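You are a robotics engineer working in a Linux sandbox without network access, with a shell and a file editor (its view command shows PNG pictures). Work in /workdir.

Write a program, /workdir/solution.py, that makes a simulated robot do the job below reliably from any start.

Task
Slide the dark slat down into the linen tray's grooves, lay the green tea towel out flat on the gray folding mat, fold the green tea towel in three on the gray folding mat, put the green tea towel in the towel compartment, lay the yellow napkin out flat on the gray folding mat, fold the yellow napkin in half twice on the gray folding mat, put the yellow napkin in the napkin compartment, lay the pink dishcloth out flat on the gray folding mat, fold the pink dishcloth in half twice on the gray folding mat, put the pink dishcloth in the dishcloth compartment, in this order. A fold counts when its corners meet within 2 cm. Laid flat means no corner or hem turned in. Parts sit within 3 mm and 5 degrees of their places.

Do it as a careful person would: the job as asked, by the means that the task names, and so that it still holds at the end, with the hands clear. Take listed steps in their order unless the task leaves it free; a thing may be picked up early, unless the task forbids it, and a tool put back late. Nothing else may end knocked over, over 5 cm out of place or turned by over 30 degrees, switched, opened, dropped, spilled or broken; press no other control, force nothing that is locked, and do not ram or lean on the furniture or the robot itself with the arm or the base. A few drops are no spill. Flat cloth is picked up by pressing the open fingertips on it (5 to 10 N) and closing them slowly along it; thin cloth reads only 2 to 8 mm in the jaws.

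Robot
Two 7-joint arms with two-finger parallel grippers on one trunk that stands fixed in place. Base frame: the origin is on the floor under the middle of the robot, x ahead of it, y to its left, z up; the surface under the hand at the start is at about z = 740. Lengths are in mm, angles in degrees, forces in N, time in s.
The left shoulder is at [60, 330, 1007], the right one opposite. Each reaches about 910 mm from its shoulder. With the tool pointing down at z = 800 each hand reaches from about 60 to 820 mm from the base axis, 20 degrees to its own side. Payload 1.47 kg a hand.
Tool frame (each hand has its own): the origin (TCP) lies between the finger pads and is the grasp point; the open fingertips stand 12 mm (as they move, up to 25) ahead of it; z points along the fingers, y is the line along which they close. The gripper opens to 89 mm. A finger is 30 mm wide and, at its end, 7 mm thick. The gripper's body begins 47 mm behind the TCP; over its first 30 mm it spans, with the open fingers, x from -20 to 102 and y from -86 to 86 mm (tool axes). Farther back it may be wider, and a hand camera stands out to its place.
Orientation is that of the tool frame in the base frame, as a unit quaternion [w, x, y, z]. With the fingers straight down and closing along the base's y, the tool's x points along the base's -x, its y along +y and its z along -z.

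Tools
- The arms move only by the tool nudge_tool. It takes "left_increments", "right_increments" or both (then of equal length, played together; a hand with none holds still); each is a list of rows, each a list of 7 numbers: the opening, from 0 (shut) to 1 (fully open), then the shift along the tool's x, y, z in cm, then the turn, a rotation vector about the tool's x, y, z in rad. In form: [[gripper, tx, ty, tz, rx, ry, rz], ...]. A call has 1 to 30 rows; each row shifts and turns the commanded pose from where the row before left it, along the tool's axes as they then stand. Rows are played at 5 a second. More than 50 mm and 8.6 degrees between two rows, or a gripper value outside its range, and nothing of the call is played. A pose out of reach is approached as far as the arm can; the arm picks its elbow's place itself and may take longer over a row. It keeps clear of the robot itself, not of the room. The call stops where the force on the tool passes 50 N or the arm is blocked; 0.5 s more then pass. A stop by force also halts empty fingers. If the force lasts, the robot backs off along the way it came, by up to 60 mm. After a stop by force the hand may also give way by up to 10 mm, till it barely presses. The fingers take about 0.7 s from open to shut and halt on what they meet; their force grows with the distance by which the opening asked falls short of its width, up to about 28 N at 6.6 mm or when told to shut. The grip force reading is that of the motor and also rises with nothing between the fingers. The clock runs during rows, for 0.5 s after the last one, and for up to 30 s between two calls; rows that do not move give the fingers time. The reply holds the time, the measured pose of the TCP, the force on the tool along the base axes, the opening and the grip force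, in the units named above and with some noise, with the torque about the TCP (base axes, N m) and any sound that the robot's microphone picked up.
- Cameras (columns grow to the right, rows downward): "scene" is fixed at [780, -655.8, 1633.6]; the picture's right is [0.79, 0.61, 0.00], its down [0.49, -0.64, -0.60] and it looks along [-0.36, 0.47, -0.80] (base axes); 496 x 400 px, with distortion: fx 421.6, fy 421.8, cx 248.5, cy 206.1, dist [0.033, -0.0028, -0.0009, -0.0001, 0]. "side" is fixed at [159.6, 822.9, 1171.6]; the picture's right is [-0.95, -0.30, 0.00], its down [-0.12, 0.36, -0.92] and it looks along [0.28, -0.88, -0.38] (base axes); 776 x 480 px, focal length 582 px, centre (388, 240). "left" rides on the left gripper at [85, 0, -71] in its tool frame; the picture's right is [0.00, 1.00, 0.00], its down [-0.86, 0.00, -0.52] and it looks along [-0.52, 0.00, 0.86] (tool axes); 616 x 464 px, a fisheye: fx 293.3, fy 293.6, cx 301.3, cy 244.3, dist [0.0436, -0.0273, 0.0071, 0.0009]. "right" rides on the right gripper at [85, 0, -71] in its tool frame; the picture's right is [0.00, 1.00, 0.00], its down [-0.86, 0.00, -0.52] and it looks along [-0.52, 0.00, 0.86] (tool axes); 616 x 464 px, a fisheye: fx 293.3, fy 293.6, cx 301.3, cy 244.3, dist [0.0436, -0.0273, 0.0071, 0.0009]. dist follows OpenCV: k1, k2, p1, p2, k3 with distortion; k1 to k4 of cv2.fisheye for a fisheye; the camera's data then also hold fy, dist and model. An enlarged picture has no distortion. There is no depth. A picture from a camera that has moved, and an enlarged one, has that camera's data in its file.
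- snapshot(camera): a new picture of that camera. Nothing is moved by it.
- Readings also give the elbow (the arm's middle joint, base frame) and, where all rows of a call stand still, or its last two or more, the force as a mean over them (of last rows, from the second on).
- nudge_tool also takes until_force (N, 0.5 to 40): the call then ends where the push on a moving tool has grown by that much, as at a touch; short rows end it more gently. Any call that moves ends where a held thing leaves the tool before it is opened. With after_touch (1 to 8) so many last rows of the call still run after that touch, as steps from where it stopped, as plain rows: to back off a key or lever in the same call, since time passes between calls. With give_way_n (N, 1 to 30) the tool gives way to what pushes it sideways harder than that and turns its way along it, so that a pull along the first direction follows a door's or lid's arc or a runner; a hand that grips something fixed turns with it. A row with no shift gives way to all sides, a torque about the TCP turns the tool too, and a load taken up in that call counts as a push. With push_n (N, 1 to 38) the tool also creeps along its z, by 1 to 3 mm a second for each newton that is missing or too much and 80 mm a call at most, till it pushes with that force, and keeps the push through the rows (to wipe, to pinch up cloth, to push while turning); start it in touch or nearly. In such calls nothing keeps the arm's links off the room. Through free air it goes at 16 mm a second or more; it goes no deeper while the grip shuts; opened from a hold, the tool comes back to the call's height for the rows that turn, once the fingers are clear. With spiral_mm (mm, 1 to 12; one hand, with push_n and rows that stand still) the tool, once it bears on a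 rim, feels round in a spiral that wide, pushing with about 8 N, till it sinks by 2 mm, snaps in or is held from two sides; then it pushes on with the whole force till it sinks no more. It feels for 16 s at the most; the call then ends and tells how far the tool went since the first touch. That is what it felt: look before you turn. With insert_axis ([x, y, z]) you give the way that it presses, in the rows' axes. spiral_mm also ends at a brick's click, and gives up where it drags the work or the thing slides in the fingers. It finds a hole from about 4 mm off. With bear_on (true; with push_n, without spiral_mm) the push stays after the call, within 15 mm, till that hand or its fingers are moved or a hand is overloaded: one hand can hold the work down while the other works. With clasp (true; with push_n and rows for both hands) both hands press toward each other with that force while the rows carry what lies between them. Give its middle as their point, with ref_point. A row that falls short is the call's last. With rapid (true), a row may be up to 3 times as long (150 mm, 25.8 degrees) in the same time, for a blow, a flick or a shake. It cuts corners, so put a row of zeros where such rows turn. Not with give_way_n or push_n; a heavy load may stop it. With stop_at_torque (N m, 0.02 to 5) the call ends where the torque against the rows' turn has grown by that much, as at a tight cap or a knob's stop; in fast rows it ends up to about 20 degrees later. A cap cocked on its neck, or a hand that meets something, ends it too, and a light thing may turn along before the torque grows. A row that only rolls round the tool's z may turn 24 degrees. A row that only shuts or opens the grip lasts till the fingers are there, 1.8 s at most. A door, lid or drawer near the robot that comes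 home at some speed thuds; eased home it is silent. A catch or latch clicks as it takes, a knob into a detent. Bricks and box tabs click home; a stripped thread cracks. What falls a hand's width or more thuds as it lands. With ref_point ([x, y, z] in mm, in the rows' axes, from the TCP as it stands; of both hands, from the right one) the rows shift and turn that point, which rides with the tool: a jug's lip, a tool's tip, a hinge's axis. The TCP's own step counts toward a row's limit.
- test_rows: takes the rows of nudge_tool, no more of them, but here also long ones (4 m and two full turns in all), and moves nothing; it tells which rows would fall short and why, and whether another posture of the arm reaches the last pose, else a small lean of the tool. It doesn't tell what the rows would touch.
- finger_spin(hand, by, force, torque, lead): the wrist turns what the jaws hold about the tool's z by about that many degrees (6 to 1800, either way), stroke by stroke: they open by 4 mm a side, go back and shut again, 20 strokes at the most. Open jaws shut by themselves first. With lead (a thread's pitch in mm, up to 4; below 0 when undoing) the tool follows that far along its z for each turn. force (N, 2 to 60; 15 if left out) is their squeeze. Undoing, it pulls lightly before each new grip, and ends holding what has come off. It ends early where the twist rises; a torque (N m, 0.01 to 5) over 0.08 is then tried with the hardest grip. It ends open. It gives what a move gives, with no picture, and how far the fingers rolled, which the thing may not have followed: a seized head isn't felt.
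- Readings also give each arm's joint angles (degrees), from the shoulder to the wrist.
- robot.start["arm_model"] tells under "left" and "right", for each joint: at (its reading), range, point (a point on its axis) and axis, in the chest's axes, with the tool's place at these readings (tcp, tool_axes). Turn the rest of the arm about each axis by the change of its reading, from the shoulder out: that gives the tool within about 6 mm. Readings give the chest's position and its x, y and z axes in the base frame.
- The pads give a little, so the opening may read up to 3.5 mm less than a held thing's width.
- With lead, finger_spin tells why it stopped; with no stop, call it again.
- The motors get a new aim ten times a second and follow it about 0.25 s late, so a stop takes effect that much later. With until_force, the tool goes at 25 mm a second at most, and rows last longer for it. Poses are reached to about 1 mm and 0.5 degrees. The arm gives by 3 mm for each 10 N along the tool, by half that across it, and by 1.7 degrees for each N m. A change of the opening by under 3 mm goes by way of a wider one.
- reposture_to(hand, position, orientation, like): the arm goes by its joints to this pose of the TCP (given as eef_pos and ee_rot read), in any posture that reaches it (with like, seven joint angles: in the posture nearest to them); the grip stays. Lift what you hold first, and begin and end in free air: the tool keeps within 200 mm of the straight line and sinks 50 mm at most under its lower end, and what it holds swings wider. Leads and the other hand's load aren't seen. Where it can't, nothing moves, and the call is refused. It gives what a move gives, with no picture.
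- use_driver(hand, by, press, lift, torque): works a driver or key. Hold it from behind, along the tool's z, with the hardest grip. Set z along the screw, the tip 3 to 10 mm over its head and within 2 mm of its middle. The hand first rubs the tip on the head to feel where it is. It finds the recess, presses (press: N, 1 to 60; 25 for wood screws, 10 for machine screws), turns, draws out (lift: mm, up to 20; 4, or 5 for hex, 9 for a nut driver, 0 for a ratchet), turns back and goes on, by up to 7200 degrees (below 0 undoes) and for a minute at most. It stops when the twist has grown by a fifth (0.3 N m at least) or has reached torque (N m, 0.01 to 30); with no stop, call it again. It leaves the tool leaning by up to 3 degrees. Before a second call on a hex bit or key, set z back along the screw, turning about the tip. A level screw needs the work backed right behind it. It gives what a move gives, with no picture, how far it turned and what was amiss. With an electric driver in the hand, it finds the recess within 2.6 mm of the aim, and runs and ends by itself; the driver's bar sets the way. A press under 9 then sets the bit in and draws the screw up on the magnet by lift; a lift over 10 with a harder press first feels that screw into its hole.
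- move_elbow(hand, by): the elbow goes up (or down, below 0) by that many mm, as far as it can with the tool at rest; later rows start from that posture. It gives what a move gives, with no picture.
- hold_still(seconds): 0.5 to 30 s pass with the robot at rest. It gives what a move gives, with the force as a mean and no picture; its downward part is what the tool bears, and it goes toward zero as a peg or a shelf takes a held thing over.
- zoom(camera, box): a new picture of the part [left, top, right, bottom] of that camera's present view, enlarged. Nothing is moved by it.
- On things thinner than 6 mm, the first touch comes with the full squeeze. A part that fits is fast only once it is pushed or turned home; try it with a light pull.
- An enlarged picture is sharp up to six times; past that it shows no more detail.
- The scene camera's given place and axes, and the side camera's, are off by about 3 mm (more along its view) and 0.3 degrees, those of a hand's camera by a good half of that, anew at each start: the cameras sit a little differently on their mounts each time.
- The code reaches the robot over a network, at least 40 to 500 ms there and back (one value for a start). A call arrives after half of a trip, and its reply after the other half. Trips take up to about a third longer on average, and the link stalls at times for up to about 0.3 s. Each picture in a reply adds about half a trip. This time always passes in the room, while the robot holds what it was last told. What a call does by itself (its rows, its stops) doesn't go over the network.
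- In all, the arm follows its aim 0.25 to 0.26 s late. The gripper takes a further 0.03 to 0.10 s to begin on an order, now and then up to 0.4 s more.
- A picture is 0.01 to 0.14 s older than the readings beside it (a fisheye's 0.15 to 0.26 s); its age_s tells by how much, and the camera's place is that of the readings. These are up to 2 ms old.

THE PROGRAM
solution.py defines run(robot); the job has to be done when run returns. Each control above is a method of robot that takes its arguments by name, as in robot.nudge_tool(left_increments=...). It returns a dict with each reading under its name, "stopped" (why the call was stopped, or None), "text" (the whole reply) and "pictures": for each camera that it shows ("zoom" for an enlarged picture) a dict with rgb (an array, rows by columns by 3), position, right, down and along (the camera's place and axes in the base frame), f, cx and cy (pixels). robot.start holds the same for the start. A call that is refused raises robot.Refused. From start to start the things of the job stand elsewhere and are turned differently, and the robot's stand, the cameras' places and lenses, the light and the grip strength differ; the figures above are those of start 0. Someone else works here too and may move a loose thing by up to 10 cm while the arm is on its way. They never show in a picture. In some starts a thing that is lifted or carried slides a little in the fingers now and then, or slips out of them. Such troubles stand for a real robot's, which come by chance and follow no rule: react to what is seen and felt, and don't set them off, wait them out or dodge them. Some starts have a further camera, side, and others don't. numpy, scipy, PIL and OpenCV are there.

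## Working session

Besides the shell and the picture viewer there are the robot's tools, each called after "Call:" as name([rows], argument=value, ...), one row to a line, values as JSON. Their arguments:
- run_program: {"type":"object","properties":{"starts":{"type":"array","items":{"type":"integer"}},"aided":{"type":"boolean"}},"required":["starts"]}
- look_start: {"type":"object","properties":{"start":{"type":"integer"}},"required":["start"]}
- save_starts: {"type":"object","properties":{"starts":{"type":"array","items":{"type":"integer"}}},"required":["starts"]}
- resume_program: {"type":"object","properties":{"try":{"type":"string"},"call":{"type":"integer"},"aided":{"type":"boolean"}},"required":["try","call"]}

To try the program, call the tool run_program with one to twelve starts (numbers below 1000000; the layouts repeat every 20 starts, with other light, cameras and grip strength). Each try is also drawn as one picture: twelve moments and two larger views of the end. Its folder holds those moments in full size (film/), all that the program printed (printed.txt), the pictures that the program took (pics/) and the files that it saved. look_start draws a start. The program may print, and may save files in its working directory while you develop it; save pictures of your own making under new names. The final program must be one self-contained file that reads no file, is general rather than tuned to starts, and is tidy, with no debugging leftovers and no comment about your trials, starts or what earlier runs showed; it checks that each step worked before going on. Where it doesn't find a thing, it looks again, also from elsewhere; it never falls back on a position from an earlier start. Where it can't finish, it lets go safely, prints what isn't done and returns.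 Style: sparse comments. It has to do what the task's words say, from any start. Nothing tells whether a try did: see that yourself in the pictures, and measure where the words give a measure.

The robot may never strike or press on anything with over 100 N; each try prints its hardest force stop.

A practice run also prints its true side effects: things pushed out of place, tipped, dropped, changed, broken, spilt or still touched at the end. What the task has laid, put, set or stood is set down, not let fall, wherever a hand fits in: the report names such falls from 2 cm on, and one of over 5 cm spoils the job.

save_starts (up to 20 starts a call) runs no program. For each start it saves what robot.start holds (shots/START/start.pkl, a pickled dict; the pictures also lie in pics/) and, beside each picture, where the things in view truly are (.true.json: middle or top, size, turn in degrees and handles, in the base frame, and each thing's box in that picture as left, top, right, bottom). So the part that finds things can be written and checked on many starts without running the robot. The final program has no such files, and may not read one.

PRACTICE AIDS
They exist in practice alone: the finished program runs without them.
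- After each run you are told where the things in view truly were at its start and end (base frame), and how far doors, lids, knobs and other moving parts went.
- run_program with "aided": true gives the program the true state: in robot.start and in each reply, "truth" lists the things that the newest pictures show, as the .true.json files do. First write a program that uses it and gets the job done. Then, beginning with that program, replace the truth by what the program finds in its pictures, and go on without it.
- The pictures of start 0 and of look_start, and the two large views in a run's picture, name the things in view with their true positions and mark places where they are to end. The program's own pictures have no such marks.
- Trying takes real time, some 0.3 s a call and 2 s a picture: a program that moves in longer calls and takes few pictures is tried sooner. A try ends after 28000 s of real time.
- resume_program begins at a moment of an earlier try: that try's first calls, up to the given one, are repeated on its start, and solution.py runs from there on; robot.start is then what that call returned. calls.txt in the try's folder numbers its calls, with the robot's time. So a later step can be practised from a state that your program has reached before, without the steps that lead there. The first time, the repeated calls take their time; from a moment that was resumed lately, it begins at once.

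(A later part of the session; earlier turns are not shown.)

```bash
cd /workdir; cat dev/p7_cloth.py
```

```text
class Cloth:
    """One cloth's way from its heap over the mat into its compartment."""
    RIDGE = 56.0  # cloth gathered for a crease
    FLAP, SWEEP = 12.0, 10.0  # cloth left outside a pinch on a hem, and the inward sweep that turns it out
    PLEAT, HEM = 36.0, 15.0  # cloth gathered along a hem, and how far from the hem
    BITE, DRAG = 48.0, 8.0  # cloth gathered across a layered edge, and how far letting go draws it on

    def __init__(self, bench, name):
        self.bench, self.rig, self.mat, self.name = bench, bench.rig, bench.mat, name
        self.fingers = Fingers(bench)
        self.length, self.width = CLOTHS[name]
        self.oblong = self.length > self.width
        self.size = CLOTHS[name]  # as measured when it lay flat
        self.place = None  # where to look for it
        self.let_go = None  # where the two hands last let go of it
        self.areas = []  # what it covered before each lay with two hands since it was last trailed
        self.mends, self.rubbed = 0, False  # lays that left it nearly flat; whether a corner was rubbed since

    def put_away(self):
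        """Works till the cloth lies folded in its compartment; every step is checked and redone if need be."""
        steps = [self.fold_in_three, self.stow] if self.oblong else [self.halve, self.quarter, self.stow]
        done, setbacks = None, 0
        for _ in range(60):
            try:
                shape = self.look()
                done = next((n for n in ((0,) if done is None else (done + 1, done, 0))
                             if (self.is_stowed(shape) if n == len(steps) else self.is_folded(shape, n))), None)
                log("STATE", self.name, done, round(self.rig.last["time_s"]))  # DEV
                if done == len(steps):
                    self.save("STOWED")  # DEV
                    return True
                if self.rig.last["time_s"] > DEV_LIMIT: break  # DEV
                if done is not None: self.close_up(shape)  # DEV
                if done == 0:
                    self.size = sorted(shape.quad.lengths.reshape(2, 2).mean(0))[::-1]
                    self.mends, self.areas, self.let_go = 0, [], None
                (self.flatten if done is None else steps[done])(shape)
                setbacks = 0
            except Setback as e:
                log("SETBACK", e); print(round(self.rig.last["time_s"]), self.name, str(e)[:70])  # DEV
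                self.put_down()
                setbacks += 1
                if setbacks == 6:
                    break
        return False

    def look(self):
        bench, rig = self.bench, self.rig
        for attempt in range(4):
            if self.place is None:
                bench.overview(attempt)
                masks = [(plan.cloth_mask(self.name), plan) for plan in bench.plans]
                mask, plan = max(masks, key=lambda m: m[0].sum())
                if not mask.any():
                    continue
                self.place = plan.place(ndimage.center_of_mass(mask))
            hand = "left" if self.place[1] > 60 else "right"
            rig.travel({hand: bench.above(hand, self.place), OTHER[hand]: bench.parked(OTHER[hand])}, rest=1)
            view = bench.view(hand)
            for h in HANDS:
                rig.tidy_arm(h)
            plan = Plan(view, self.place + [30, 0], (460, 680), MAT_Z + 2)
            mask = plan.cloth_mask(self.name)
            self.shot = plan, hand, view[0]  # DEV
            if not mask.any():
                self.place = None
                continue
            shape = Shape(plan, mask)
            log("LOOK", self.name, "area", shape.area, shape.whole, shape.quad.lengths.round(), "misfit %.1f" % shape.quad.misfit, shape.quad.gaps[:, 0].round(), shape.quad.centre.round(), "yaw %.0f" % wrap(bearing(shape.quad.sides[0]), 90))  # DEV
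            if shape.whole and dist(shape.centre, self.place) < 190 or attempt > 1:
                bench.recheck_tray(view)
                return shape
            self.place = shape.centre
        raise Setback("the cloth is not in sight")

    def excess(self, shape, length, width):
        """By how much the outline's four sides are longer than they should be."""
        sides = shape.quad.lengths
        return np.roll(sides, int(sides[0] + sides[2] < sides[1] + sides[3])) - sorted((length, width))[::-1] * 2

    def is_full(self, shape):
        excess = self.excess(shape, self.length, self.width)
        scale = np.clip(max(excess[::2].mean(), excess[1::2].mean()), -3, 3)
        return excess.min() > scale - 9 and excess.max() < 15 and shape.area > 0.92 * self.length * self.width

    def is_flat(self, shape):
        return self.is_full(shape) and shape.quad.misfit < (10 + self.mends if self.mends < 4 else 22)

    def off_mat(self, shape):
        return (np.abs(self.mat.local(shape.quad.corners)) - np.array(MAT_SIZE[:2]) / 2).max(0)

    def folded_size(self, folds):
        return (self.size[0] / 3, self.size[1]) if self.oblong else (np.mean(self.size) / 2, np.mean(self.size) / folds)

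    def is_folded(self, shape, folds):
        """Layers that miss each other make the outline larger than a true fold's."""
        if not folds:
            return self.is_flat(shape) and self.off_mat(shape).max() < 10
        excess = self.excess(shape, *self.folded_size(folds))
        log("EXCESS", folds, excess.round(1))  # DEV
        return shape.quad.misfit < 13 and excess.min() > -14 and (excess < [12 if folds > 1 else 18, 12] * 2).all()

    def is_stowed(self, shape):
        excess = self.excess(shape, *self.folded_size(2))
        log("EXCESS stow", excess.round(1))  # DEV
        return shape.quad.misfit < 14 and excess.min() > -19 and excess.max() < 17 \
            and self.bench.compartment(self.name).covers(shape.line, 4).all()

    def put_down(self):
        """Lays on the mat whatever still hangs from a hand, and frees the hands."""
        rig = self.rig
        self.let_go = None
        holding = [h for h in HANDS if rig.aim[h].w < 1 and rig.width(h) > 0.6 and rig.aim[h].z > RIM_Z + 15]
        try:
            if holding:
                return self.trail_from(max(holding, key=lambda h: rig.aim[h].x))
        except Setback:
            for h in holding:
                rig.move({h: rig.aim[h].but(xy=self.mat.xy, z=MAT_Z + 60)} if rig.width(h) > 0.6 else {h: rig.aim[h]})
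        self.bench.withdraw()

    # Laying flat

    def flatten(self, shape):
        self.place = self.mat.xy
        gaps, share = shape.quad.gaps[:, 0], shape.area / (self.length * self.width)
        if self.is_full(shape) and 10 < gaps.max() < 24 and not self.rubbed:
            self.rubbed = True
            return self.turn_out(shape, shape.quad.corners[np.argmax(gaps)], gaps.max())
        self.mends += share > 0.88
        stuck = len(self.areas) > 1 and share < min(1.05 * max(self.areas[-2:]), 0.8) \
            and self.areas[-1] < 1.05 * self.areas[-2]
        pair = None
        if not stuck and self.mat.covers(shape.centre, 20):
            pair = self.best_pair(shape, [*self.pair_options(shape, share), *self.side_options(shape, share)])
        self.let_go, self.rubbed, self.areas = None, False, self.areas + [share] if pair else []
        self.lay_by_pair(*pair) if pair else self.drag(shape)

    def turn_out(self, shape, corner, gap):
        """Rubs a corner in and out again, which unrolls a tip that lies under it or on it."""
        inward = heading(self.mat.yaw + 45 + 90 * math.floor((bearing(shape.centre - corner) - self.mat.yaw) / 90))
        spot = corner + inward * (gap + 7)
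        hold = easiest([Hold({hand: spot}, bearing(-inward)) for hand in HANDS], [], False)
        self.save("rub %.0f" % gap, [spot])  # DEV
        (hand, grip), = hold.grips(4, level=False).items()
        self.fingers.rub(hand, grip, [inward * (2 * gap + 10), -inward * 3])

    def finger_room(self, shape, pose):
        """How far the open fingers stay from everything but this cloth."""
        ridge = heading(pose.yaw)
        prints = np.array([pose.xy + ridge * a + perp(ridge) * b * (pose.w / 2 + 8)
                           for a in (-15, 0, 15) for b in (-1, 0, 1)])
        if self.bench.tray.covers(pose.xy):
            return 10.0 if any(box.covers(prints, -7).all() for box in self.bench.compartments()) else -50.0
        return min(shape.plan.sample(shape.room, prints).min(), 5 - self.bench.overlap(pose))

    def drag(self, shape):
        """Picks the cloth up by its best corner and trails it onto the mat."""
        spots = [(0.25 + t.squareness, t.at + t.inward * (18 + self.FLAP), -t.inward) for t in shape.tips]
        for i in range(0, len(shape.line), 40):
            out = -perp(unit(shape.line[(i + 12) % len(shape.line)] - shape.line[i - 12]))
            spots.append((0.0, shape.line[i] - out * 28, out))
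        options = []
        for (worth, spot, out), hand in itertools.product(spots, HANDS):
            hold = Hold({hand: spot}, bearing(out))
            strain = hold.suit([])
            if strain < math.inf and self.mat.local(spot)[0] > -155:
                crowded = max(8 - self.finger_room(shape, hold.grips(36)[hand]), 0)
                options.append((worth - strain / 100 - crowded / 8 + SIDE[hand] * (spot[1] - self.mat.xy[1]) / 2000, hold))
        if not options:
            raise Setback("the cloth is out of reach")
        hold = max(options, key=lambda option: option[0])[1]
        self.save("drag", hold.spots.values())  # DEV
        self.fingers.pinch(hold.grips(36))
        self.rig.go(hold.poses(hold.centre, MAT_Z + 0.6 * math.hypot(self.length, self.width), hold.way))
        self.trail(hold)

    def trail_from(self, hand):
        """Lets go with the other hand and trails the cloth with this one."""
        rig, other = self.rig, OTHER[hand]
        rig.go({other: rig.aim[other].but(w=40, up=3)}, rest=2)
        rig.travel({other: self.bench.parked(other, 190).but(up=70)})
        hold = Hold({hand: rig.aim[hand].xy}, self.mat.yaw - 90 * SIDE[hand])
        hold.base[hand] = rig.aim[hand].yaw - hold.line
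        self.trail(hold)

    def trail(self, hold):
        hand = hold.hands[0]
        way, hang = self.mat.yaw - 90 * SIDE[hand], math.hypot(self.length, self.width) - 30
        end = self.mat.xy + heading(way) * min(hang / 2 - 15, 205)
        start = end - heading(way) * (hang + (10 if self.oblong else 50))
        hold.steer(start, end, way)
        self.place = self.mat.xy
        self.rig.travel({OTHER[hand]: self.bench.parked(OTHER[hand], 150)})
        self.lay(hold, self.entry(hold, start, way, hang), end, way)
        self.fingers.smooth_open({hand: heading(way)}, 44)

    def spot_at(self, tip, toward):
        """Where and along which bearing to pinch a tip whose hem should run that way."""
        k = int(np.argmax(np.dot(tip.edges, toward)))
        edge = tip.edges[k]
        if tip.squareness > 0.3 and edge @ toward > 0.85:
            return tip.at + edge * (self.PLEAT / 2 + self.FLAP) + perp(edge) * (1 - 2 * k) * self.HEM, bearing(edge)
        return tip.at + unit(tip.inward + 0.5 * toward) * (24 + self.FLAP), bearing(toward)

    def held_before(self, spots):
        return self.let_go is not None and all(np.linalg.norm(self.let_go - s, axis=1).min() < 55 for s in spots)

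    def pair_options(self, shape, share):
        """Pairs of pinches: worth, spots, bearings to close along and, if they seem to span a hem, its outer side."""
        diagonal = math.hypot(self.length, self.width)
        for a, b in itertools.permutations(shape.tips, 2):
            chord, span = unit(b.at - a.at), dist(a.at, b.at)
            spots, along = zip(self.spot_at(a, chord), self.spot_at(b, -chord))
            again = self.held_before(spots)
            k, short = int(np.argmax(np.dot(a.edges, chord))), 1 - span / self.length
            skew = wrap(bearing(a.edges[k]) - bearing(chord))
            fit = math.exp(-(short / (0.2 if short > 0 else 0.09)) ** 2 - (skew / 24) ** 2)
            mate = b.squareness * (np.dot(b.edges, -chord).max() > 0.85)
            out, worth = perp(chord) * (2 * k - 1), a.squareness * fit * (1.4 + 0.8 * mate) * (0.25 if again else 1)
            if self.oblong and worth > 0.2 and share < 0.8:
                worth *= np.clip(0.35 + 3.5 * shape.weave(a.at, b.at, -out), 0.3, 1.3)
            yield worth, spots, along, bearing(out)
            if span > 0.68 * diagonal and not again:
                # Off the diagonal, so that a square's other two corners do not come to lie on each other.
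                k = int(np.argmax(a.runs))
                aside = 0 if self.oblong or a.squareness < 0.3 else min(a.runs[k] - 10, 75)
                if aside > 35:
                    spots = a.at + a.edges[k] * aside + perp(a.edges[k]) * (1 - 2 * k) * 20, spots[1]
                yield 0.2 + 0.35 * span / diagonal + 0.1 * a.squareness + aside / 1000, spots, along, None

    def side_options(self, shape, share):
        """Pairs of pinches at the ends of the long sides of a cloth that is nearly flat."""
        for corner, side, gaps in zip(shape.quad.corners, shape.quad.sides, shape.quad.gaps):
            along, inward = unit(side), perp(unit(side))
            hem = (shape.line[np.abs((shape.line - corner) @ inward - self.HEM) < 8] - corner) @ along
            if share > 0.78 and len(hem) and abs(np.ptp(hem) - self.length + 15) < 35 and np.median(gaps) < 6:
                inset = self.PLEAT / 2 + self.FLAP
                spots = [corner + inward * self.HEM + along * end for end in (hem.min() + inset, hem.max() - inset)]
                worth = (1.1 - min(gaps.max(), 40) / 150) * (0.4 if self.held_before(spots) else 1)
                yield worth, spots, [bearing(along)] * 2, bearing(-inward)

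    def best_pair(self, shape, options):
        best, choice = 0.25, None
        for worth, spots, along, out in sorted(options, key=lambda option: -option[0])[:8]:
            if worth < best or self.mat.local(spots)[:, 0].min() < -150 or dist(*spots) < 145:
                continue
            for hold in Hold.pairs(spots, out or 0.0, along):
                hold = hold if out is not None else Hold(hold.spots, hold.line - 90, dict(zip(HANDS, [hold.line] * 2)))
                way = self.mat.yaw + 90 + hold.flip
                value = worth - hold.suit([(centre, way) for centre in self.course(hold, way, out is not None)]) / 200
                if value > best and min(self.finger_room(shape, p) for p in hold.grips(self.PLEAT).values()) > -12:
                    best, choice = value, (hold, way, out is not None)
        if choice: self.save("%.1f %d %s" % (best, choice[1], "hem" if choice[2] else "diag"), choice[0].spots.values())  # DEV
        return choice

    def course(self, hold, way, hem):
        """Where the held line starts and ends when the cloth is laid across the mat."""
        half, front = MAT_SIZE[0] / 2, self.width / 2 - self.HEM if hem else 85
        y = np.clip(MAT_SIZE[1] / 2 - hold.gap / 2 - 55, 0, 60)
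        if abs(wrap(way - self.mat.yaw)) < 90:
            return self.mat.at(-half - 40, y)[:2], self.mat.at(3 + front, y)[:2]
        return self.mat.at(half + 39, y)[:2], self.mat.at(3 - front, y)[:2]

    def stretch(self, hold, centre, z, way, limit):
        """Moves the hands apart till the cloth between them is taut."""
        taut = self.rig.move(hold.poses(centre, z, way, gap=max(limit, hold.gap + 20)), step=6, until_force=2.5)
        hold.gap = dist(self.rig.aim["left"].xy, self.rig.aim["right"].xy) - 3
        log("STRETCH", round(hold.gap), bool(taut), self.rig.width("left"), self.rig.width("right"))  # DEV
        self.fingers.check(HANDS)

    def lay_by_pair(self, hold, way, hem):
        """Lifts the cloth by two points, stretches it and draws it across the mat."""
        rig, grips = self.rig, hold.grips(self.PLEAT)
        self.fingers.pinch(grips, pushes={h: hold.inward(h, p) for h, p in grips.items()} if hold.gap > 168 else None)
        hold.gap = dist(rig.aim["left"].xy, rig.aim["right"].xy) - 4
        z, centre = MAT_Z + self.width, self.mat.at(-6, np.clip(self.mat.local(hold.centre)[1], 0, 60))[:2]
        rig.go(track(hold.poses(hold.centre, MAT_Z + 70, hold.way), hold.poses(centre, z, way)))
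        self.fingers.check(HANDS)
        self.stretch(hold, centre, z, way, math.hypot(self.length, self.width) - 60)
        if hold.gap > self.length - 2 * self.FLAP - 36:
            hem, way, hold.flip = False, self.mat.yaw, -90
        start, end = self.course(hold, way, hem)
        ahead, hang = heading(way), self.width - 25
        at = lambda centre, height, **how: hold.poses(centre, MAT_Z + height, way, **how)
        if ahead @ self.mat.axes[:2, 0] > 0:
            entry = at(start, hang + 25, lean=-25 * ahead), at(start, hang - 35, lean=-25 * ahead)
        else:
            entry = at(start, hang + 60), at(start + ahead * 15, hang - 10)
        self.lay(hold, entry, end, way, self.SWEEP)
        self.let_go = np.array([rig.aim[h].xy for h in HANDS])
        self.spread(hold, 1 + 2 * self.SWEEP / (self.PLEAT + 6))

    def spread(self, hold, stroke=1.0, layers=1):
        """Lets go of a hem with both hands, wiping it outward."""
        self.fingers.smooth_open({h: -stroke * hold.inward(h, self.rig.aim[h]) for h in HANDS}, self.PLEAT + 6, layers)

    def entry(self, hold, start, way, hang):
        """Two stages that bring the low end of hanging cloth down on the mat, trailing."""
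        return (hold.poses(start, MAT_Z + hang + 22, way),
                hold.poses(start + heading(way) * min(70, hang / 2), MAT_Z + hang - min(30, hang / 6), way))

    def lay(self, hold, entry, end, way, sweep=0.0):
        """Draws hanging cloth down onto the mat, its low end first; a last sweep inward turns the corners out."""
        self.rig.go(entry[0], rest=1)
        self.fingers.check(hold.hands)
        low = lambda height, gap: {h: p.but(up=sag(p))
                                   for h, p in hold.poses(end, MAT_Z + height, way, gap, level=True).items()}
        last = [low(9 + sweep, None), low(5, hold.gap - 2 * sweep)] if sweep else [low(7, None)]
        self.rig.go(track(entry[1], hold.poses(end - heading(way) * 35, MAT_Z + 30 + sweep, way), *last),
                    step=[35, 40, 20, 7])

    # Folding and stowing

    def crease_hold(self, shape, way, share, goals):
        """Two pinches on the line across the cloth that lies that share of it from its back."""
        c = shape.quad.facing(way)
        a, b = c[3] + (c[0] - c[3]) * share, c[2] + (c[1] - c[2]) * share
        along = unit(b - a)
        self.save("crease", [a, b])  # DEV
        return easiest(Hold.pairs([a + along * 20, b - along * 20], bearing(-perp(along))), goals)

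    def fold_in_three(self, shape):
        """Carries the line a third from the back to the front edge; the cloth falls into three layers."""
        way = self.mat.yaw + 90
        c = shape.quad.facing(way)
        front, third = (c[0] + c[1]) / 2, (dist(c[0], c[3]) + dist(c[1], c[2])) / 6
        hold = self.crease_hold(shape, way, 0.339, [(front, way)])
        ahead, ridge = heading(hold.way), 44.0
        rise = third - ridge / 2
        crease = hold.centre + ahead * third
        at = lambda centre, height: hold.poses(centre, MAT_Z + height, hold.way)
        self.fingers.pinch(hold.grips(ridge))
        self.rig.go(track(at(hold.centre + ahead * 25, 60), at(crease - ahead * 20, rise + 12),
                          at(crease + ahead * 10, rise + 12)), rest=1)
        self.fingers.check(HANDS)
        self.rig.go(track(at(crease + ahead * rise * 0.5, rise * 0.8), at(crease + ahead * rise * 0.85, rise * 0.4),
                          at(front - ahead * (ridge / 2 + 4), 8)), step=25)
        self.fingers.tip_over(HANDS, hold.way, 3)

    def halve(self, shape):
        """Lifts the cloth by its middle line, so that the halves hang together, and lays it down again."""
        way, hang = self.mat.yaw, (self.length - self.RIDGE) / 2
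        end = self.mat.at(hang - self.length / 4, 30)[:2]
        start = end - heading(way) * (hang + 60)
        hold = self.crease_hold(shape, way, 0.5, [(start, way), (end, way)])
        self.fingers.pinch(hold.grips(self.RIDGE))
        self.rig.go(hold.poses(hold.centre, MAT_Z + self.length / 2, hold.way))
        self.lay(hold, self.entry(hold, start, way, hang), end, way)
        self.fingers.tip_over(HANDS, way, 2)

    def take_edge(self, shape, side, hand, layers, goal):
        """Shoves the middle of an edge into a ridge, which catches every layer, and peels the cloth up by it."""
        edge, out, length = shape.edge(side)
        play = float(np.clip(self.mat.room(edge, out) - 3, 2, 5))
        opening, hang = self.BITE + play, length - self.BITE
        hold = easiest([Hold({hand: edge - out * (self.BITE - opening / 2)}, bearing(out))], [goal])
        self.save("edge %.0f" % self.mat.room(edge, out), hold.spots.values())  # DEV
        self.fingers.pinch(hold.grips(opening, 2.0 + layers), layers, {hand: -out})
        self.rig.go(hold.poses(hold.centre - out * hang * 0.75, MAT_Z + hang * 0.8 + 20, hold.way))
        return hold, hang

    def lower_end(self, guess, way):
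        """The middle and the bearing of the strip's end that lies on the mat, as the holding hand sees it."""
        plan = Plan(self.bench.view("right"), guess, (240, 120), MAT_Z + 2)
        axes = np.array([heading(way), heading(way + 90)])
        along, across = axes @ (plan.place(np.argwhere(plan.cloth_mask(self.name))) - guess).T
        if len(along) < 2500:
            raise Setback("the strip did not lie down")
        sides = np.percentile(across[along > along.max() - 45], (1, 99))
        ends = [along[np.abs(across - side) < 8].max(initial=-60) for side in sides + [20, -20]]
        turn = np.clip(-bearing([np.ptp(sides) - 40, ends[1] - ends[0]]), -8, 8)
        log("LOWER", np.round(ends), np.round(sides), round(turn))  # DEV
        return guess + [np.mean(ends), sides.mean()] @ axes, way + turn

    def quarter(self, shape):
        """Hangs the strip from one end, lays its lower half down backward and brings the held end over it."""
        way = self.mat.yaw - 90 * VAR.get("end", 1)
        hold, hang = self.take_edge(shape, way, "right", 2, (self.mat.xy, way))
        ahead = heading(way)
        reach = (shape.quad.facing(way)[:2].mean(0) - shape.edge(way)[0]) @ ahead + self.BITE + self.DRAG
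        at = lambda centre, height, lean=0.0: hold.poses(centre, MAT_Z + height, way, lean=lean * heading(way))
        free_end = self.mat.xy + ahead * hang / 3
        back, radius = free_end - ahead * (hang - 3), (hang - reach) / 2
        arc = lambda start, end, shares: track(*[
            at(start + (end - start) * (1 - math.cos(t * math.pi)) / 2, 22 - 10 * t + radius * math.sin(t * math.pi),
               40 * max(2 * t - 1, 0)) for t in shares])
        self.rig.go(at(free_end + ahead * 60, hang + 20), rest=1)
        self.fingers.check(hold.hands)
        self.rig.go(track(at(free_end - ahead * 35, hang - 35), at(back + ahead * 25, 35), at(back, 22)), step=[35, 40, 20])
        self.rig.go(arc(back, free_end - ahead * reach, (0.125, 0.25, 0.375, 0.5)), rest=1)
        free_end, way = self.lower_end(free_end, way)
        self.rig.go(arc(back, free_end - heading(way) * reach, (0.625, 0.75, 0.875, 1.0)), rest=1)
        self.fingers.roll_out("right", 40, self.BITE)

    def stow(self, shape):
        """Takes the folded cloth by an edge and draws it over the rim into its compartment."""
        box = self.bench.compartment(self.name)
        hand = "left" if box.xy[1] > 60 else "right"
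        if self.oblong:
            side, way, wall, layers, lean = self.mat.yaw + 180, box.yaw + 90, box.size[1] / 2, 3, 35
        else:
            side, way, wall, layers, lean = self.mat.yaw + 90 * VAR.get("end", 1), box.yaw, box.size[0] / 2, 4, 22
        hold, hang = self.take_edge(shape, VAR.get("side", side), hand, layers, (box.xy, way))
        ahead, top = heading(way), RIM_Z + hang + 25
        at = lambda along, z, lean=0.0: hold.poses(box.xy + ahead * along, z, way, lean=lean * ahead)
        start, end = -wall - WALL - 8, (hang - self.BITE - self.DRAG) / 2
        self.rig.go(track(hold.poses(self.rig.aim[hand].xy, top, hold.way), at(start, top)), rest=1)
        self.fingers.check(hold.hands)
        self.place = box.xy
        self.rig.go(track(at(start, top - 48), at(start + 0.65 * hang, RIM_Z + 0.6 * hang - 10),
                          at(end - 30, RIM_Z + 14, lean / 2), at(end, TRAY_FLOOR + 12, lean)), step=25, rest=1)
        self.fingers.roll_out(hand, 26, self.BITE - 10 if self.oblong else VAR["stroke"])

    def save(self, text, spots=()):  # DEV
        plan = self.shot[0]; im = np.clip(plan.rgb, 0, 255).astype(np.uint8)[:, :, ::-1].copy()  # DEV
        for q in spots: cv2.circle(im, tuple(int(v) for v in plan.cell(q)[::-1]), 7, (0, 0, 255), 2)  # DEV
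        cv2.putText(im, "%d %s" % (len(SAVED), text), (5, 50), 0, 1.4, (255, 0, 0), 3)  # DEV
        cv2.imwrite("top%02d.jpg" % len(SAVED), im); log("SAVE", len(SAVED), text); SAVED.append(text)  # DEV
        if text == "STOWED": self.close_up(None)  # DEV

    def close_up(self, shape):  # DEV
        if shape is not None and shape.area > 0.6 * self.length * self.width: return  # DEV
        if shape is not None and not self.oblong and shape.area > 0.35 * self.length * self.width: return  # DEV
        at = self.place if shape is None else shape.centre; u, v = project(self.shot[2], [*at, 745]); r = 125 if self.oblong else 85  # DEV
        z = self.rig.robot.zoom(camera=self.shot[1], box=[int(max(u - r, 0)), int(max(v - r, 0)), int(u + r), int(v + r)])["pictures"]["zoom"]  # DEV
        cv2.imwrite("near%02d_%s.jpg" % (len(SAVED), "end" if shape is None else "fold"), z["rgb"][:, :, ::-1])  # DEV
```

```bash
cd /workdir; cat dev/p2_see.py | sed -n 1,299p
```

```text
def project(picture, points):
    """Pixels of a hand camera's fisheye picture at which these points show."""
    d = np.asarray(points, float) - picture["position"]
    x, y, z = d @ picture["right"], d @ picture["down"], d @ picture["along"]
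    r = np.hypot(x, y) + 1e-9
    t = np.arctan2(r, z)
    scale = t * (1 + sum(k * np.minimum(t, 1.3) ** (2 * i + 2) for i, k in enumerate(picture["dist"]))) / r
    return np.stack([picture["f"] * x * scale + picture["cx"], picture["fy"] * y * scale + picture["cy"]], -1)


def clear_part(picture, width):
    """The pixels of a hand camera that neither the gripper nor the lens's rim hides."""
    rows, cols = picture["rgb"].shape[:2]
    v, u = np.mgrid[:rows, :cols]
    u, v = np.abs(u - picture["cx"]), v - picture["cy"]
    gap = 1.25 * width
    finger = (v > 22 + 0.2 * width) & (u > gap - 12 - 0.3 * np.clip(v - 40, 0, 60)) & (u < gap + 45 + 0.9 * (v - 22))
    return (~finger & (v < 150) & (np.hypot(u, v) < 318)).astype(np.uint8)


class Plan:
    """A picture laid out on a level plane, rows along x and columns along y."""

    def __init__(self, view, centre, size, z, res=1.0):
        picture, clear, white = view
        self.origin, self.res, self.z = np.subtract(centre[:2], np.divide(size, 2)), res, z
        self.eye = np.array(picture["position"], float)
        rows, cols = (math.ceil(side / res / 4) for side in size)
        coarse = np.moveaxis(np.mgrid[:rows, :cols], 0, -1) * 4 + 1.5
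        points = np.dstack([self.place(coarse), np.full((rows, cols), z)])
        uv = cv2.resize(project(picture, points).astype(np.float32), (cols * 4, rows * 4))
        self.rgb = cv2.remap(picture["rgb"], uv, None, cv2.INTER_CUBIC).astype(np.float32) / white
        self.seen = cv2.remap(clear, uv, None, cv2.INTER_NEAREST) > 0
        level = np.log(cv2.GaussianBlur(self.rgb, (0, 0), 0.8) + 4)
        self.red, self.blue = level[..., 0] - level[..., 1], level[..., 2] - level[..., 1]
        self.light = np.exp(level[..., 1]) - 4

    def place(self, cells):
        return self.origin + np.asarray(cells, float) * self.res

    def cell(self, points):
        return (np.asarray(points, float) - self.origin) / self.res

    def sample(self, layer, points):
        cells = np.moveaxis(self.cell(points), -1, 0)
        return ndimage.map_coordinates(np.asarray(layer, np.float32), cells, order=1)

    def grid(self):
        return self.place(np.moveaxis(np.mgrid[:self.seen.shape[0], :self.seen.shape[1]], 0, -1))

    def colour(self, name):
        """Pixels surely of that colour, and pixels that may be."""
        r, b = self.red, self.blue
        if name == "green":
            sure, maybe = (r < -0.15) & (b < -0.15), r + 0.45 * b < -0.085
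            maybe &= r < 0.035
        elif name == "yellow":
            sure, maybe = (b < -0.75) & (r < -0.36 * b), (b < -0.38) & (r < -0.42 * b)
        else:
            sure, maybe = (r > 0.25) & (b > -0.15), (r + 0.5 * b > 0.09) & (b > -0.2)
        return sure & self.seen & (self.light > 12), maybe & self.seen

    def likeness(self, name):
        """From -1 to 1, how much each cell looks like that thing; 0 where it may be hidden."""
        r, b = self.red, self.blue
        dark_wood = np.minimum(r + 0.55 * b - 0.105, -0.08 - b) / 0.04
        cloth = np.any([self.colour(c)[0] for c in CLOTHS], axis=0)
        if name == "slat":
            level, hidden = dark_wood, (self.light < 22) & (np.hypot(r, b) < 0.2)
        elif name == "tray":
            level, hidden = np.minimum(r - 0.17, -0.33 - b) / 0.08, cloth | (dark_wood > 0.6)
        else:
            level, hidden = np.minimum(b + 0.055, 0.1 - np.abs(r)) / 0.04, cloth
        return np.clip(level, -1, 1) * (self.seen & ~hidden)

    def patches(self, name, least):
        """The places of the cells of each patch of at least that area that looks like the thing."""
        mask = cv2.GaussianBlur(self.likeness(name).astype(np.float32), (0, 0), 1.2 / self.res) > 0.15
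        labels, count = ndimage.label(mask)
        sizes = np.bincount(labels.ravel())[1:] * self.res ** 2
        return [self.place(np.argwhere(labels == i + 1)) for i in np.argsort(-sizes) if sizes[i] >= least]

    def shadow(self, points):
        """Where points in space show on the plane."""
        d = np.asarray(points, float) - self.eye
        return self.eye[:2] + d[..., :2] * (self.z - self.eye[2]) / np.minimum(d[..., 2:], -5.0)

    def cloth_mask(self, name):
        sure, maybe = self.colour(name)
        disc = lambda mm: cv2.getStructuringElement(cv2.MORPH_ELLIPSE, (int(mm / self.res) | 1,) * 2)
        sure = cv2.morphologyEx(sure.astype(np.uint8), cv2.MORPH_OPEN, disc(3))
        mask = ((maybe & (cv2.dilate(sure, disc(33)) > 0)) | (sure > 0)).astype(np.uint8)
        mask = cv2.morphologyEx(cv2.morphologyEx(mask, cv2.MORPH_CLOSE, disc(5)), cv2.MORPH_OPEN, disc(3))
        labels, count = ndimage.label(mask)
        if not count:
            return mask > 0
        weight = ndimage.sum(sure, labels, range(1, count + 1))
        return ndimage.binary_fill_holes(labels == 1 + np.argmax(weight)) & (weight.max() * self.res ** 2 > 300)


class Tip(NamedTuple):
    """A point of a cloth's outline, with the directions and straight lengths of its two edges."""
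    at: np.ndarray
    angle: float
    inward: np.ndarray
    edges: tuple
    runs: tuple
    index: int

    @property
    def squareness(self):
        """From 0 to 1, how much it looks like a free corner of the cloth."""
        return math.exp(-((self.angle - 90) / 22) ** 2) * min(1, min(self.runs) / 50)


class Shape:
    """A cloth's outline as seen from above, a point every millimetre."""

    def __init__(self, plan, mask):
        self.plan, self.mask = plan, mask
        self.area = mask.sum() * plan.res ** 2
        self.centre = plan.place(ndimage.center_of_mass(mask))
        self.whole = bool(plan.seen[ndimage.binary_dilation(mask, iterations=3)].all()
                          and not (mask[[0, -1]].any() or mask[:, [0, -1]].any()))
        line = max(cv2.findContours(mask.astype(np.uint8), cv2.RETR_EXTERNAL, cv2.CHAIN_APPROX_NONE)[0], key=len)
        line = ndimage.gaussian_filter1d(plan.place(line[:, 0, ::-1]), 1.5, axis=0, mode="wrap")
        if cv2.contourArea(line.astype(np.float32), True) < 0:
            line = line[::-1]
        line = np.vstack([line, line[:1]])
        along = np.r_[0, np.cumsum(np.linalg.norm(np.diff(line, axis=0), axis=1))]
        self.line = np.stack([np.interp(np.arange(int(along[-1])), along, line[:, i]) for i in (0, 1)], 1)
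        self.tips, self.quad = self.find_tips(), Quad(self.line)
        other = ((plan.red > 0.16) | (plan.red < -0.1)) & plan.seen & ~ndimage.binary_dilation(mask, iterations=4)
        self.room = ndimage.distance_transform_edt(~ndimage.binary_opening(other, iterations=2)) * plan.res
        level = cv2.GaussianBlur(np.log(plan.light + 4), (0, 0), 1.0)
        self.slope = np.gradient(level) * ndimage.binary_erosion(mask, iterations=5)

    def weave(self, a, b, inward):
        """Up to 1, how well the pattern follows the line from a to b, on its inner side and in its worse half."""
        points = np.linspace(a, b, 120)[:, None] + np.arange(10, 50, 2)[:, None] * inward
        slope = self.plan.sample(self.slope[0], points) + 1j * self.plan.sample(self.slope[1], points)
        turned = (np.abs(slope) * np.exp(4j * (np.angle(slope) - math.radians(bearing(b - a))))).reshape(2, -1)
        return float((turned.real.sum(1) / (np.abs(turned).sum(1) + 1e-9)).min())

    def edge(self, way):
        """The middle of the side that faces that way, its outward direction and the length behind it."""
        c = self.quad.facing(way)
        out, middle = -perp(unit(c[1] - c[0])), (c[0] + c[1]) / 2
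        near = self.line[np.abs((self.line - middle) @ perp(out)) < 16]
        return middle + out * ((near - middle) @ out).max(), out, (dist(c[0], c[3]) + dist(c[1], c[2])) / 2

    def span(self, first, last):
        way = 1 if last >= first else -1
        return self.line[np.arange(first, last + way, way) % len(self.line)]

    def run(self, index, way):
        """How far the outline goes on nearly straight."""
        for length in range(20, len(self.line) // 2, 5):
            part = self.span(index + 3 * way, index + length * way)
            if np.abs((part - part[0]) @ perp(unit(part[-1] - part[0]))).max() > 2.5 + 0.035 * length:
                break
        return length - 5

    def find_tips(self):
        ahead, back = np.roll(self.line, -16, 0) - self.line, np.roll(self.line, 16, 0) - self.line
        cross = ahead[:, 0] * back[:, 1] - ahead[:, 1] * back[:, 0]
        angle = np.degrees(np.arctan2(cross, (ahead * back).sum(1))) % 360
        tips = []
        for i in np.flatnonzero((angle == ndimage.minimum_filter1d(angle, 31, mode="wrap")) & (angle < 150)):
            runs = self.run(i, 1), self.run(i, -1)
            lines = []
            for way, length in zip((1, -1), runs):
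                part = self.span(i + 4 * way, i + min(length, 45) * way)
                axis = np.linalg.svd(part - part.mean(0))[2][0]
                lines.append((part.mean(0), axis * np.sign(axis @ (part[-1] - part[0]))))
            (p, a), (q, b) = lines
            at = p + a * ((q - p) @ perp(b)) / (a @ perp(b) + 1e-9)
            at = self.line[i] + unit(at - self.line[i]) * min(dist(at, self.line[i]), 4.0)
            opening = (bearing(b) - bearing(a)) % 360
            tips.append(Tip(at, opening, heading(bearing(a) + opening / 2), (a, b), runs, int(i)))
        return tips


def white_of(picture):
    """The camera's colour cast, from the mat: the bluest of the large gray areas in view."""
    rgb = cv2.blur(picture["rgb"], (5, 5))[:280:3, 100:-100:3].reshape(-1, 3).astype(float) + 4
    tint = np.log(rgb[:, [0, 2]] / rgb[:, [1]])
    tint = tint[(np.linalg.norm(tint, axis=1) < 0.28) & (rgb[:, 1] > 40) & (rgb[:, 1] < 135)]
    if len(tint) < 200:
        return np.ones(3, np.float32)
    centre = np.median(tint[np.argsort(tint[:, 0] - 2 * tint[:, 1])[:max(200, len(tint) // 4)]], axis=0)
    for _ in range(3):
        centre = np.median(tint[np.linalg.norm(tint - centre, axis=1) < 0.04], axis=0)
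    return np.exp([centre[0], 0.0, centre[1]]).astype(np.float32)


class Quad:
    """The four straight sides that fit an outline best, corners counter-clockwise."""

    def __init__(self, line):
        self.corners = cv2.boxPoints(cv2.minAreaRect(line.astype(np.float32))).astype(float)
        if cv2.contourArea(self.corners.astype(np.float32), True) < 0:
            self.corners = self.corners[::-1]
        for band in (30, 14, 8):
            sides = []
            for a, b in zip(self.corners, np.roll(self.corners, -1, 0)):
                along, across = (line - a) @ unit(b - a) / dist(a, b), (line - a) @ perp(unit(b - a))
                part = line[(along > 0.08) & (along < 0.92) & (np.abs(across) < band)]
                part = part if len(part) > 20 else np.array([a, b])
                sides.append((part.mean(0), np.linalg.svd(part - part.mean(0), full_matrices=False)[2][0]))
            self.corners = np.array([p + a * ((q - p) @ perp(b)) / (a @ perp(b) + 1e-9)
                                     for (p, a), (q, b) in zip(np.roll(np.array(sides), 1, 0), sides)])
        self.centre = self.corners.mean(0)
        self.sides = np.roll(self.corners, -1, 0) - self.corners
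        self.lengths = np.linalg.norm(self.sides, axis=1)
        rim = np.linspace(self.corners, self.corners + self.sides, 40, axis=1)
        self.gaps = np.linalg.norm(rim[:, :, None] - line[::2], axis=3).min(2)  # from along each side to the outline
        self.misfit = float(self.gaps.max())

    def facing(self, way):
        """Corners (front right, front left, back left, back right) seen along that bearing."""
        first = int(np.argmax(self.sides @ heading(way + 90) / self.lengths))
        return np.roll(self.corners, -first, 0)


CORNERS = np.array(list(itertools.product((-0.5, 0.5), repeat=3)))
EDGES = np.array([(i, i | bit) for i in range(8) for bit in (1, 2, 4) if not i & bit])


class Box(NamedTuple):
    """A block in space; the columns of `axes` are its own x, y and z."""
    centre: np.ndarray
    axes: np.ndarray
    size: tuple

    @classmethod
    def level(cls, xy, foot, yaw, size):
        return cls(np.array([*xy, foot + size[2] / 2]), Rotation.from_euler("z", yaw, degrees=True).as_matrix(), size)

    @property
    def xy(self):
        return self.centre[:2]

    @property
    def yaw(self):
        return bearing(self.axes[:, 0])

    def at(self, x=0.0, y=0.0, z=0.0):
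        return self.centre + self.axes @ [x, y, z]

    def local(self, xy):
        return (np.asarray(xy, float) - self.xy) @ self.axes[:2, :2]

    def covers(self, xy, margin=0.0):
        return (np.abs(self.local(xy)) < np.array(self.size[:2]) / 2 + margin).all(-1)

    def room(self, xy, way):
        """How far it is from a place on the block to its edge, going that way."""
        local, way = self.local(xy), way @ self.axes[:2, :2]
        k = int(np.argmax(np.abs(way)))
        return self.size[k] / 2 - local[k] * np.sign(way[k])

    def corners(self):
        return self.centre + (CORNERS * self.size) @ self.axes.T

    def moved(self, step):
        """Shifted (mm) and turned (degrees) along and about its own axes."""
        turn = cv2.Rodrigues(np.radians(np.asarray(step[3:], float)))[0]
        return Box(self.at(*step[:3]), self.axes @ turn, self.size)

    def summed(self, plan, sums):
        """The sum of a layer over the block's silhouette, from the layer's running sums along its rows."""
        a, b = plan.cell(plan.shadow(self.corners()))[EDGES.T]
        first, last = min(a[:, 0].min(), b[:, 0].min()), max(a[:, 0].max(), b[:, 0].max())
        rows = first + (last - first) * np.linspace(0.004, 0.996, 125)
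        t = (rows[:, None] - a[:, 0]) / (b[:, 0] - a[:, 0] + 1e-9)
        cols, on = a[:, 1] + t * (b[:, 1] - a[:, 1]) + 0.5, (t >= 0) & (t <= 1)
        ends = np.r_[np.where(on, cols, 1e6).min(1), np.where(on, cols, -1e6).max(1)]
        value = ndimage.map_coordinates(sums, [np.r_[rows, rows] + 1, ends], order=1, mode="nearest")
        return (value[125:] - value[:125]).mean() * (last - first) * plan.res ** 2

    def fitted(self, plans, name, spread, rounds=2):
        """The nearby pose whose silhouettes match best, and how well, from 0 to 1; `spread` frees the six moves."""
        running = lambda layer: np.cumsum(np.pad(layer, 1), axis=1, dtype=np.float32)
        layers = [p.likeness(name) for p in plans]
        sums, free, box = [running(layer) for layer in layers], np.diag(spread)[np.flatnonzero(spread)], self
        score = lambda b, tables=sums: sum(b.summed(p, t) for p, t in zip(plans, tables))
        for k in range(rounds):
            simplex = np.vstack([np.zeros(len(free)), np.eye(len(free))]) * (-0.4) ** k
            best = optimize.minimize(lambda x: -score(box.moved(x @ free)), simplex[0], method="Nelder-Mead",
                                     bounds=[(-6, 6)] * len(free),
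                                     options=dict(initial_simplex=simplex, xatol=0.01, fatol=0.5, maxfev=400))
            box = box.moved(best.x @ free)
        wider = box._replace(size=tuple(s + 10 for s in box.size))
        alike, seen = [running(layer > 0) for layer in layers], [running(layer != 0) for layer in layers]
        inside = score(box, alike)
        return box, inside / max(score(wider, alike) + score(box, seen) - inside, 0.3 * box.size[0] * box.size[1])
```

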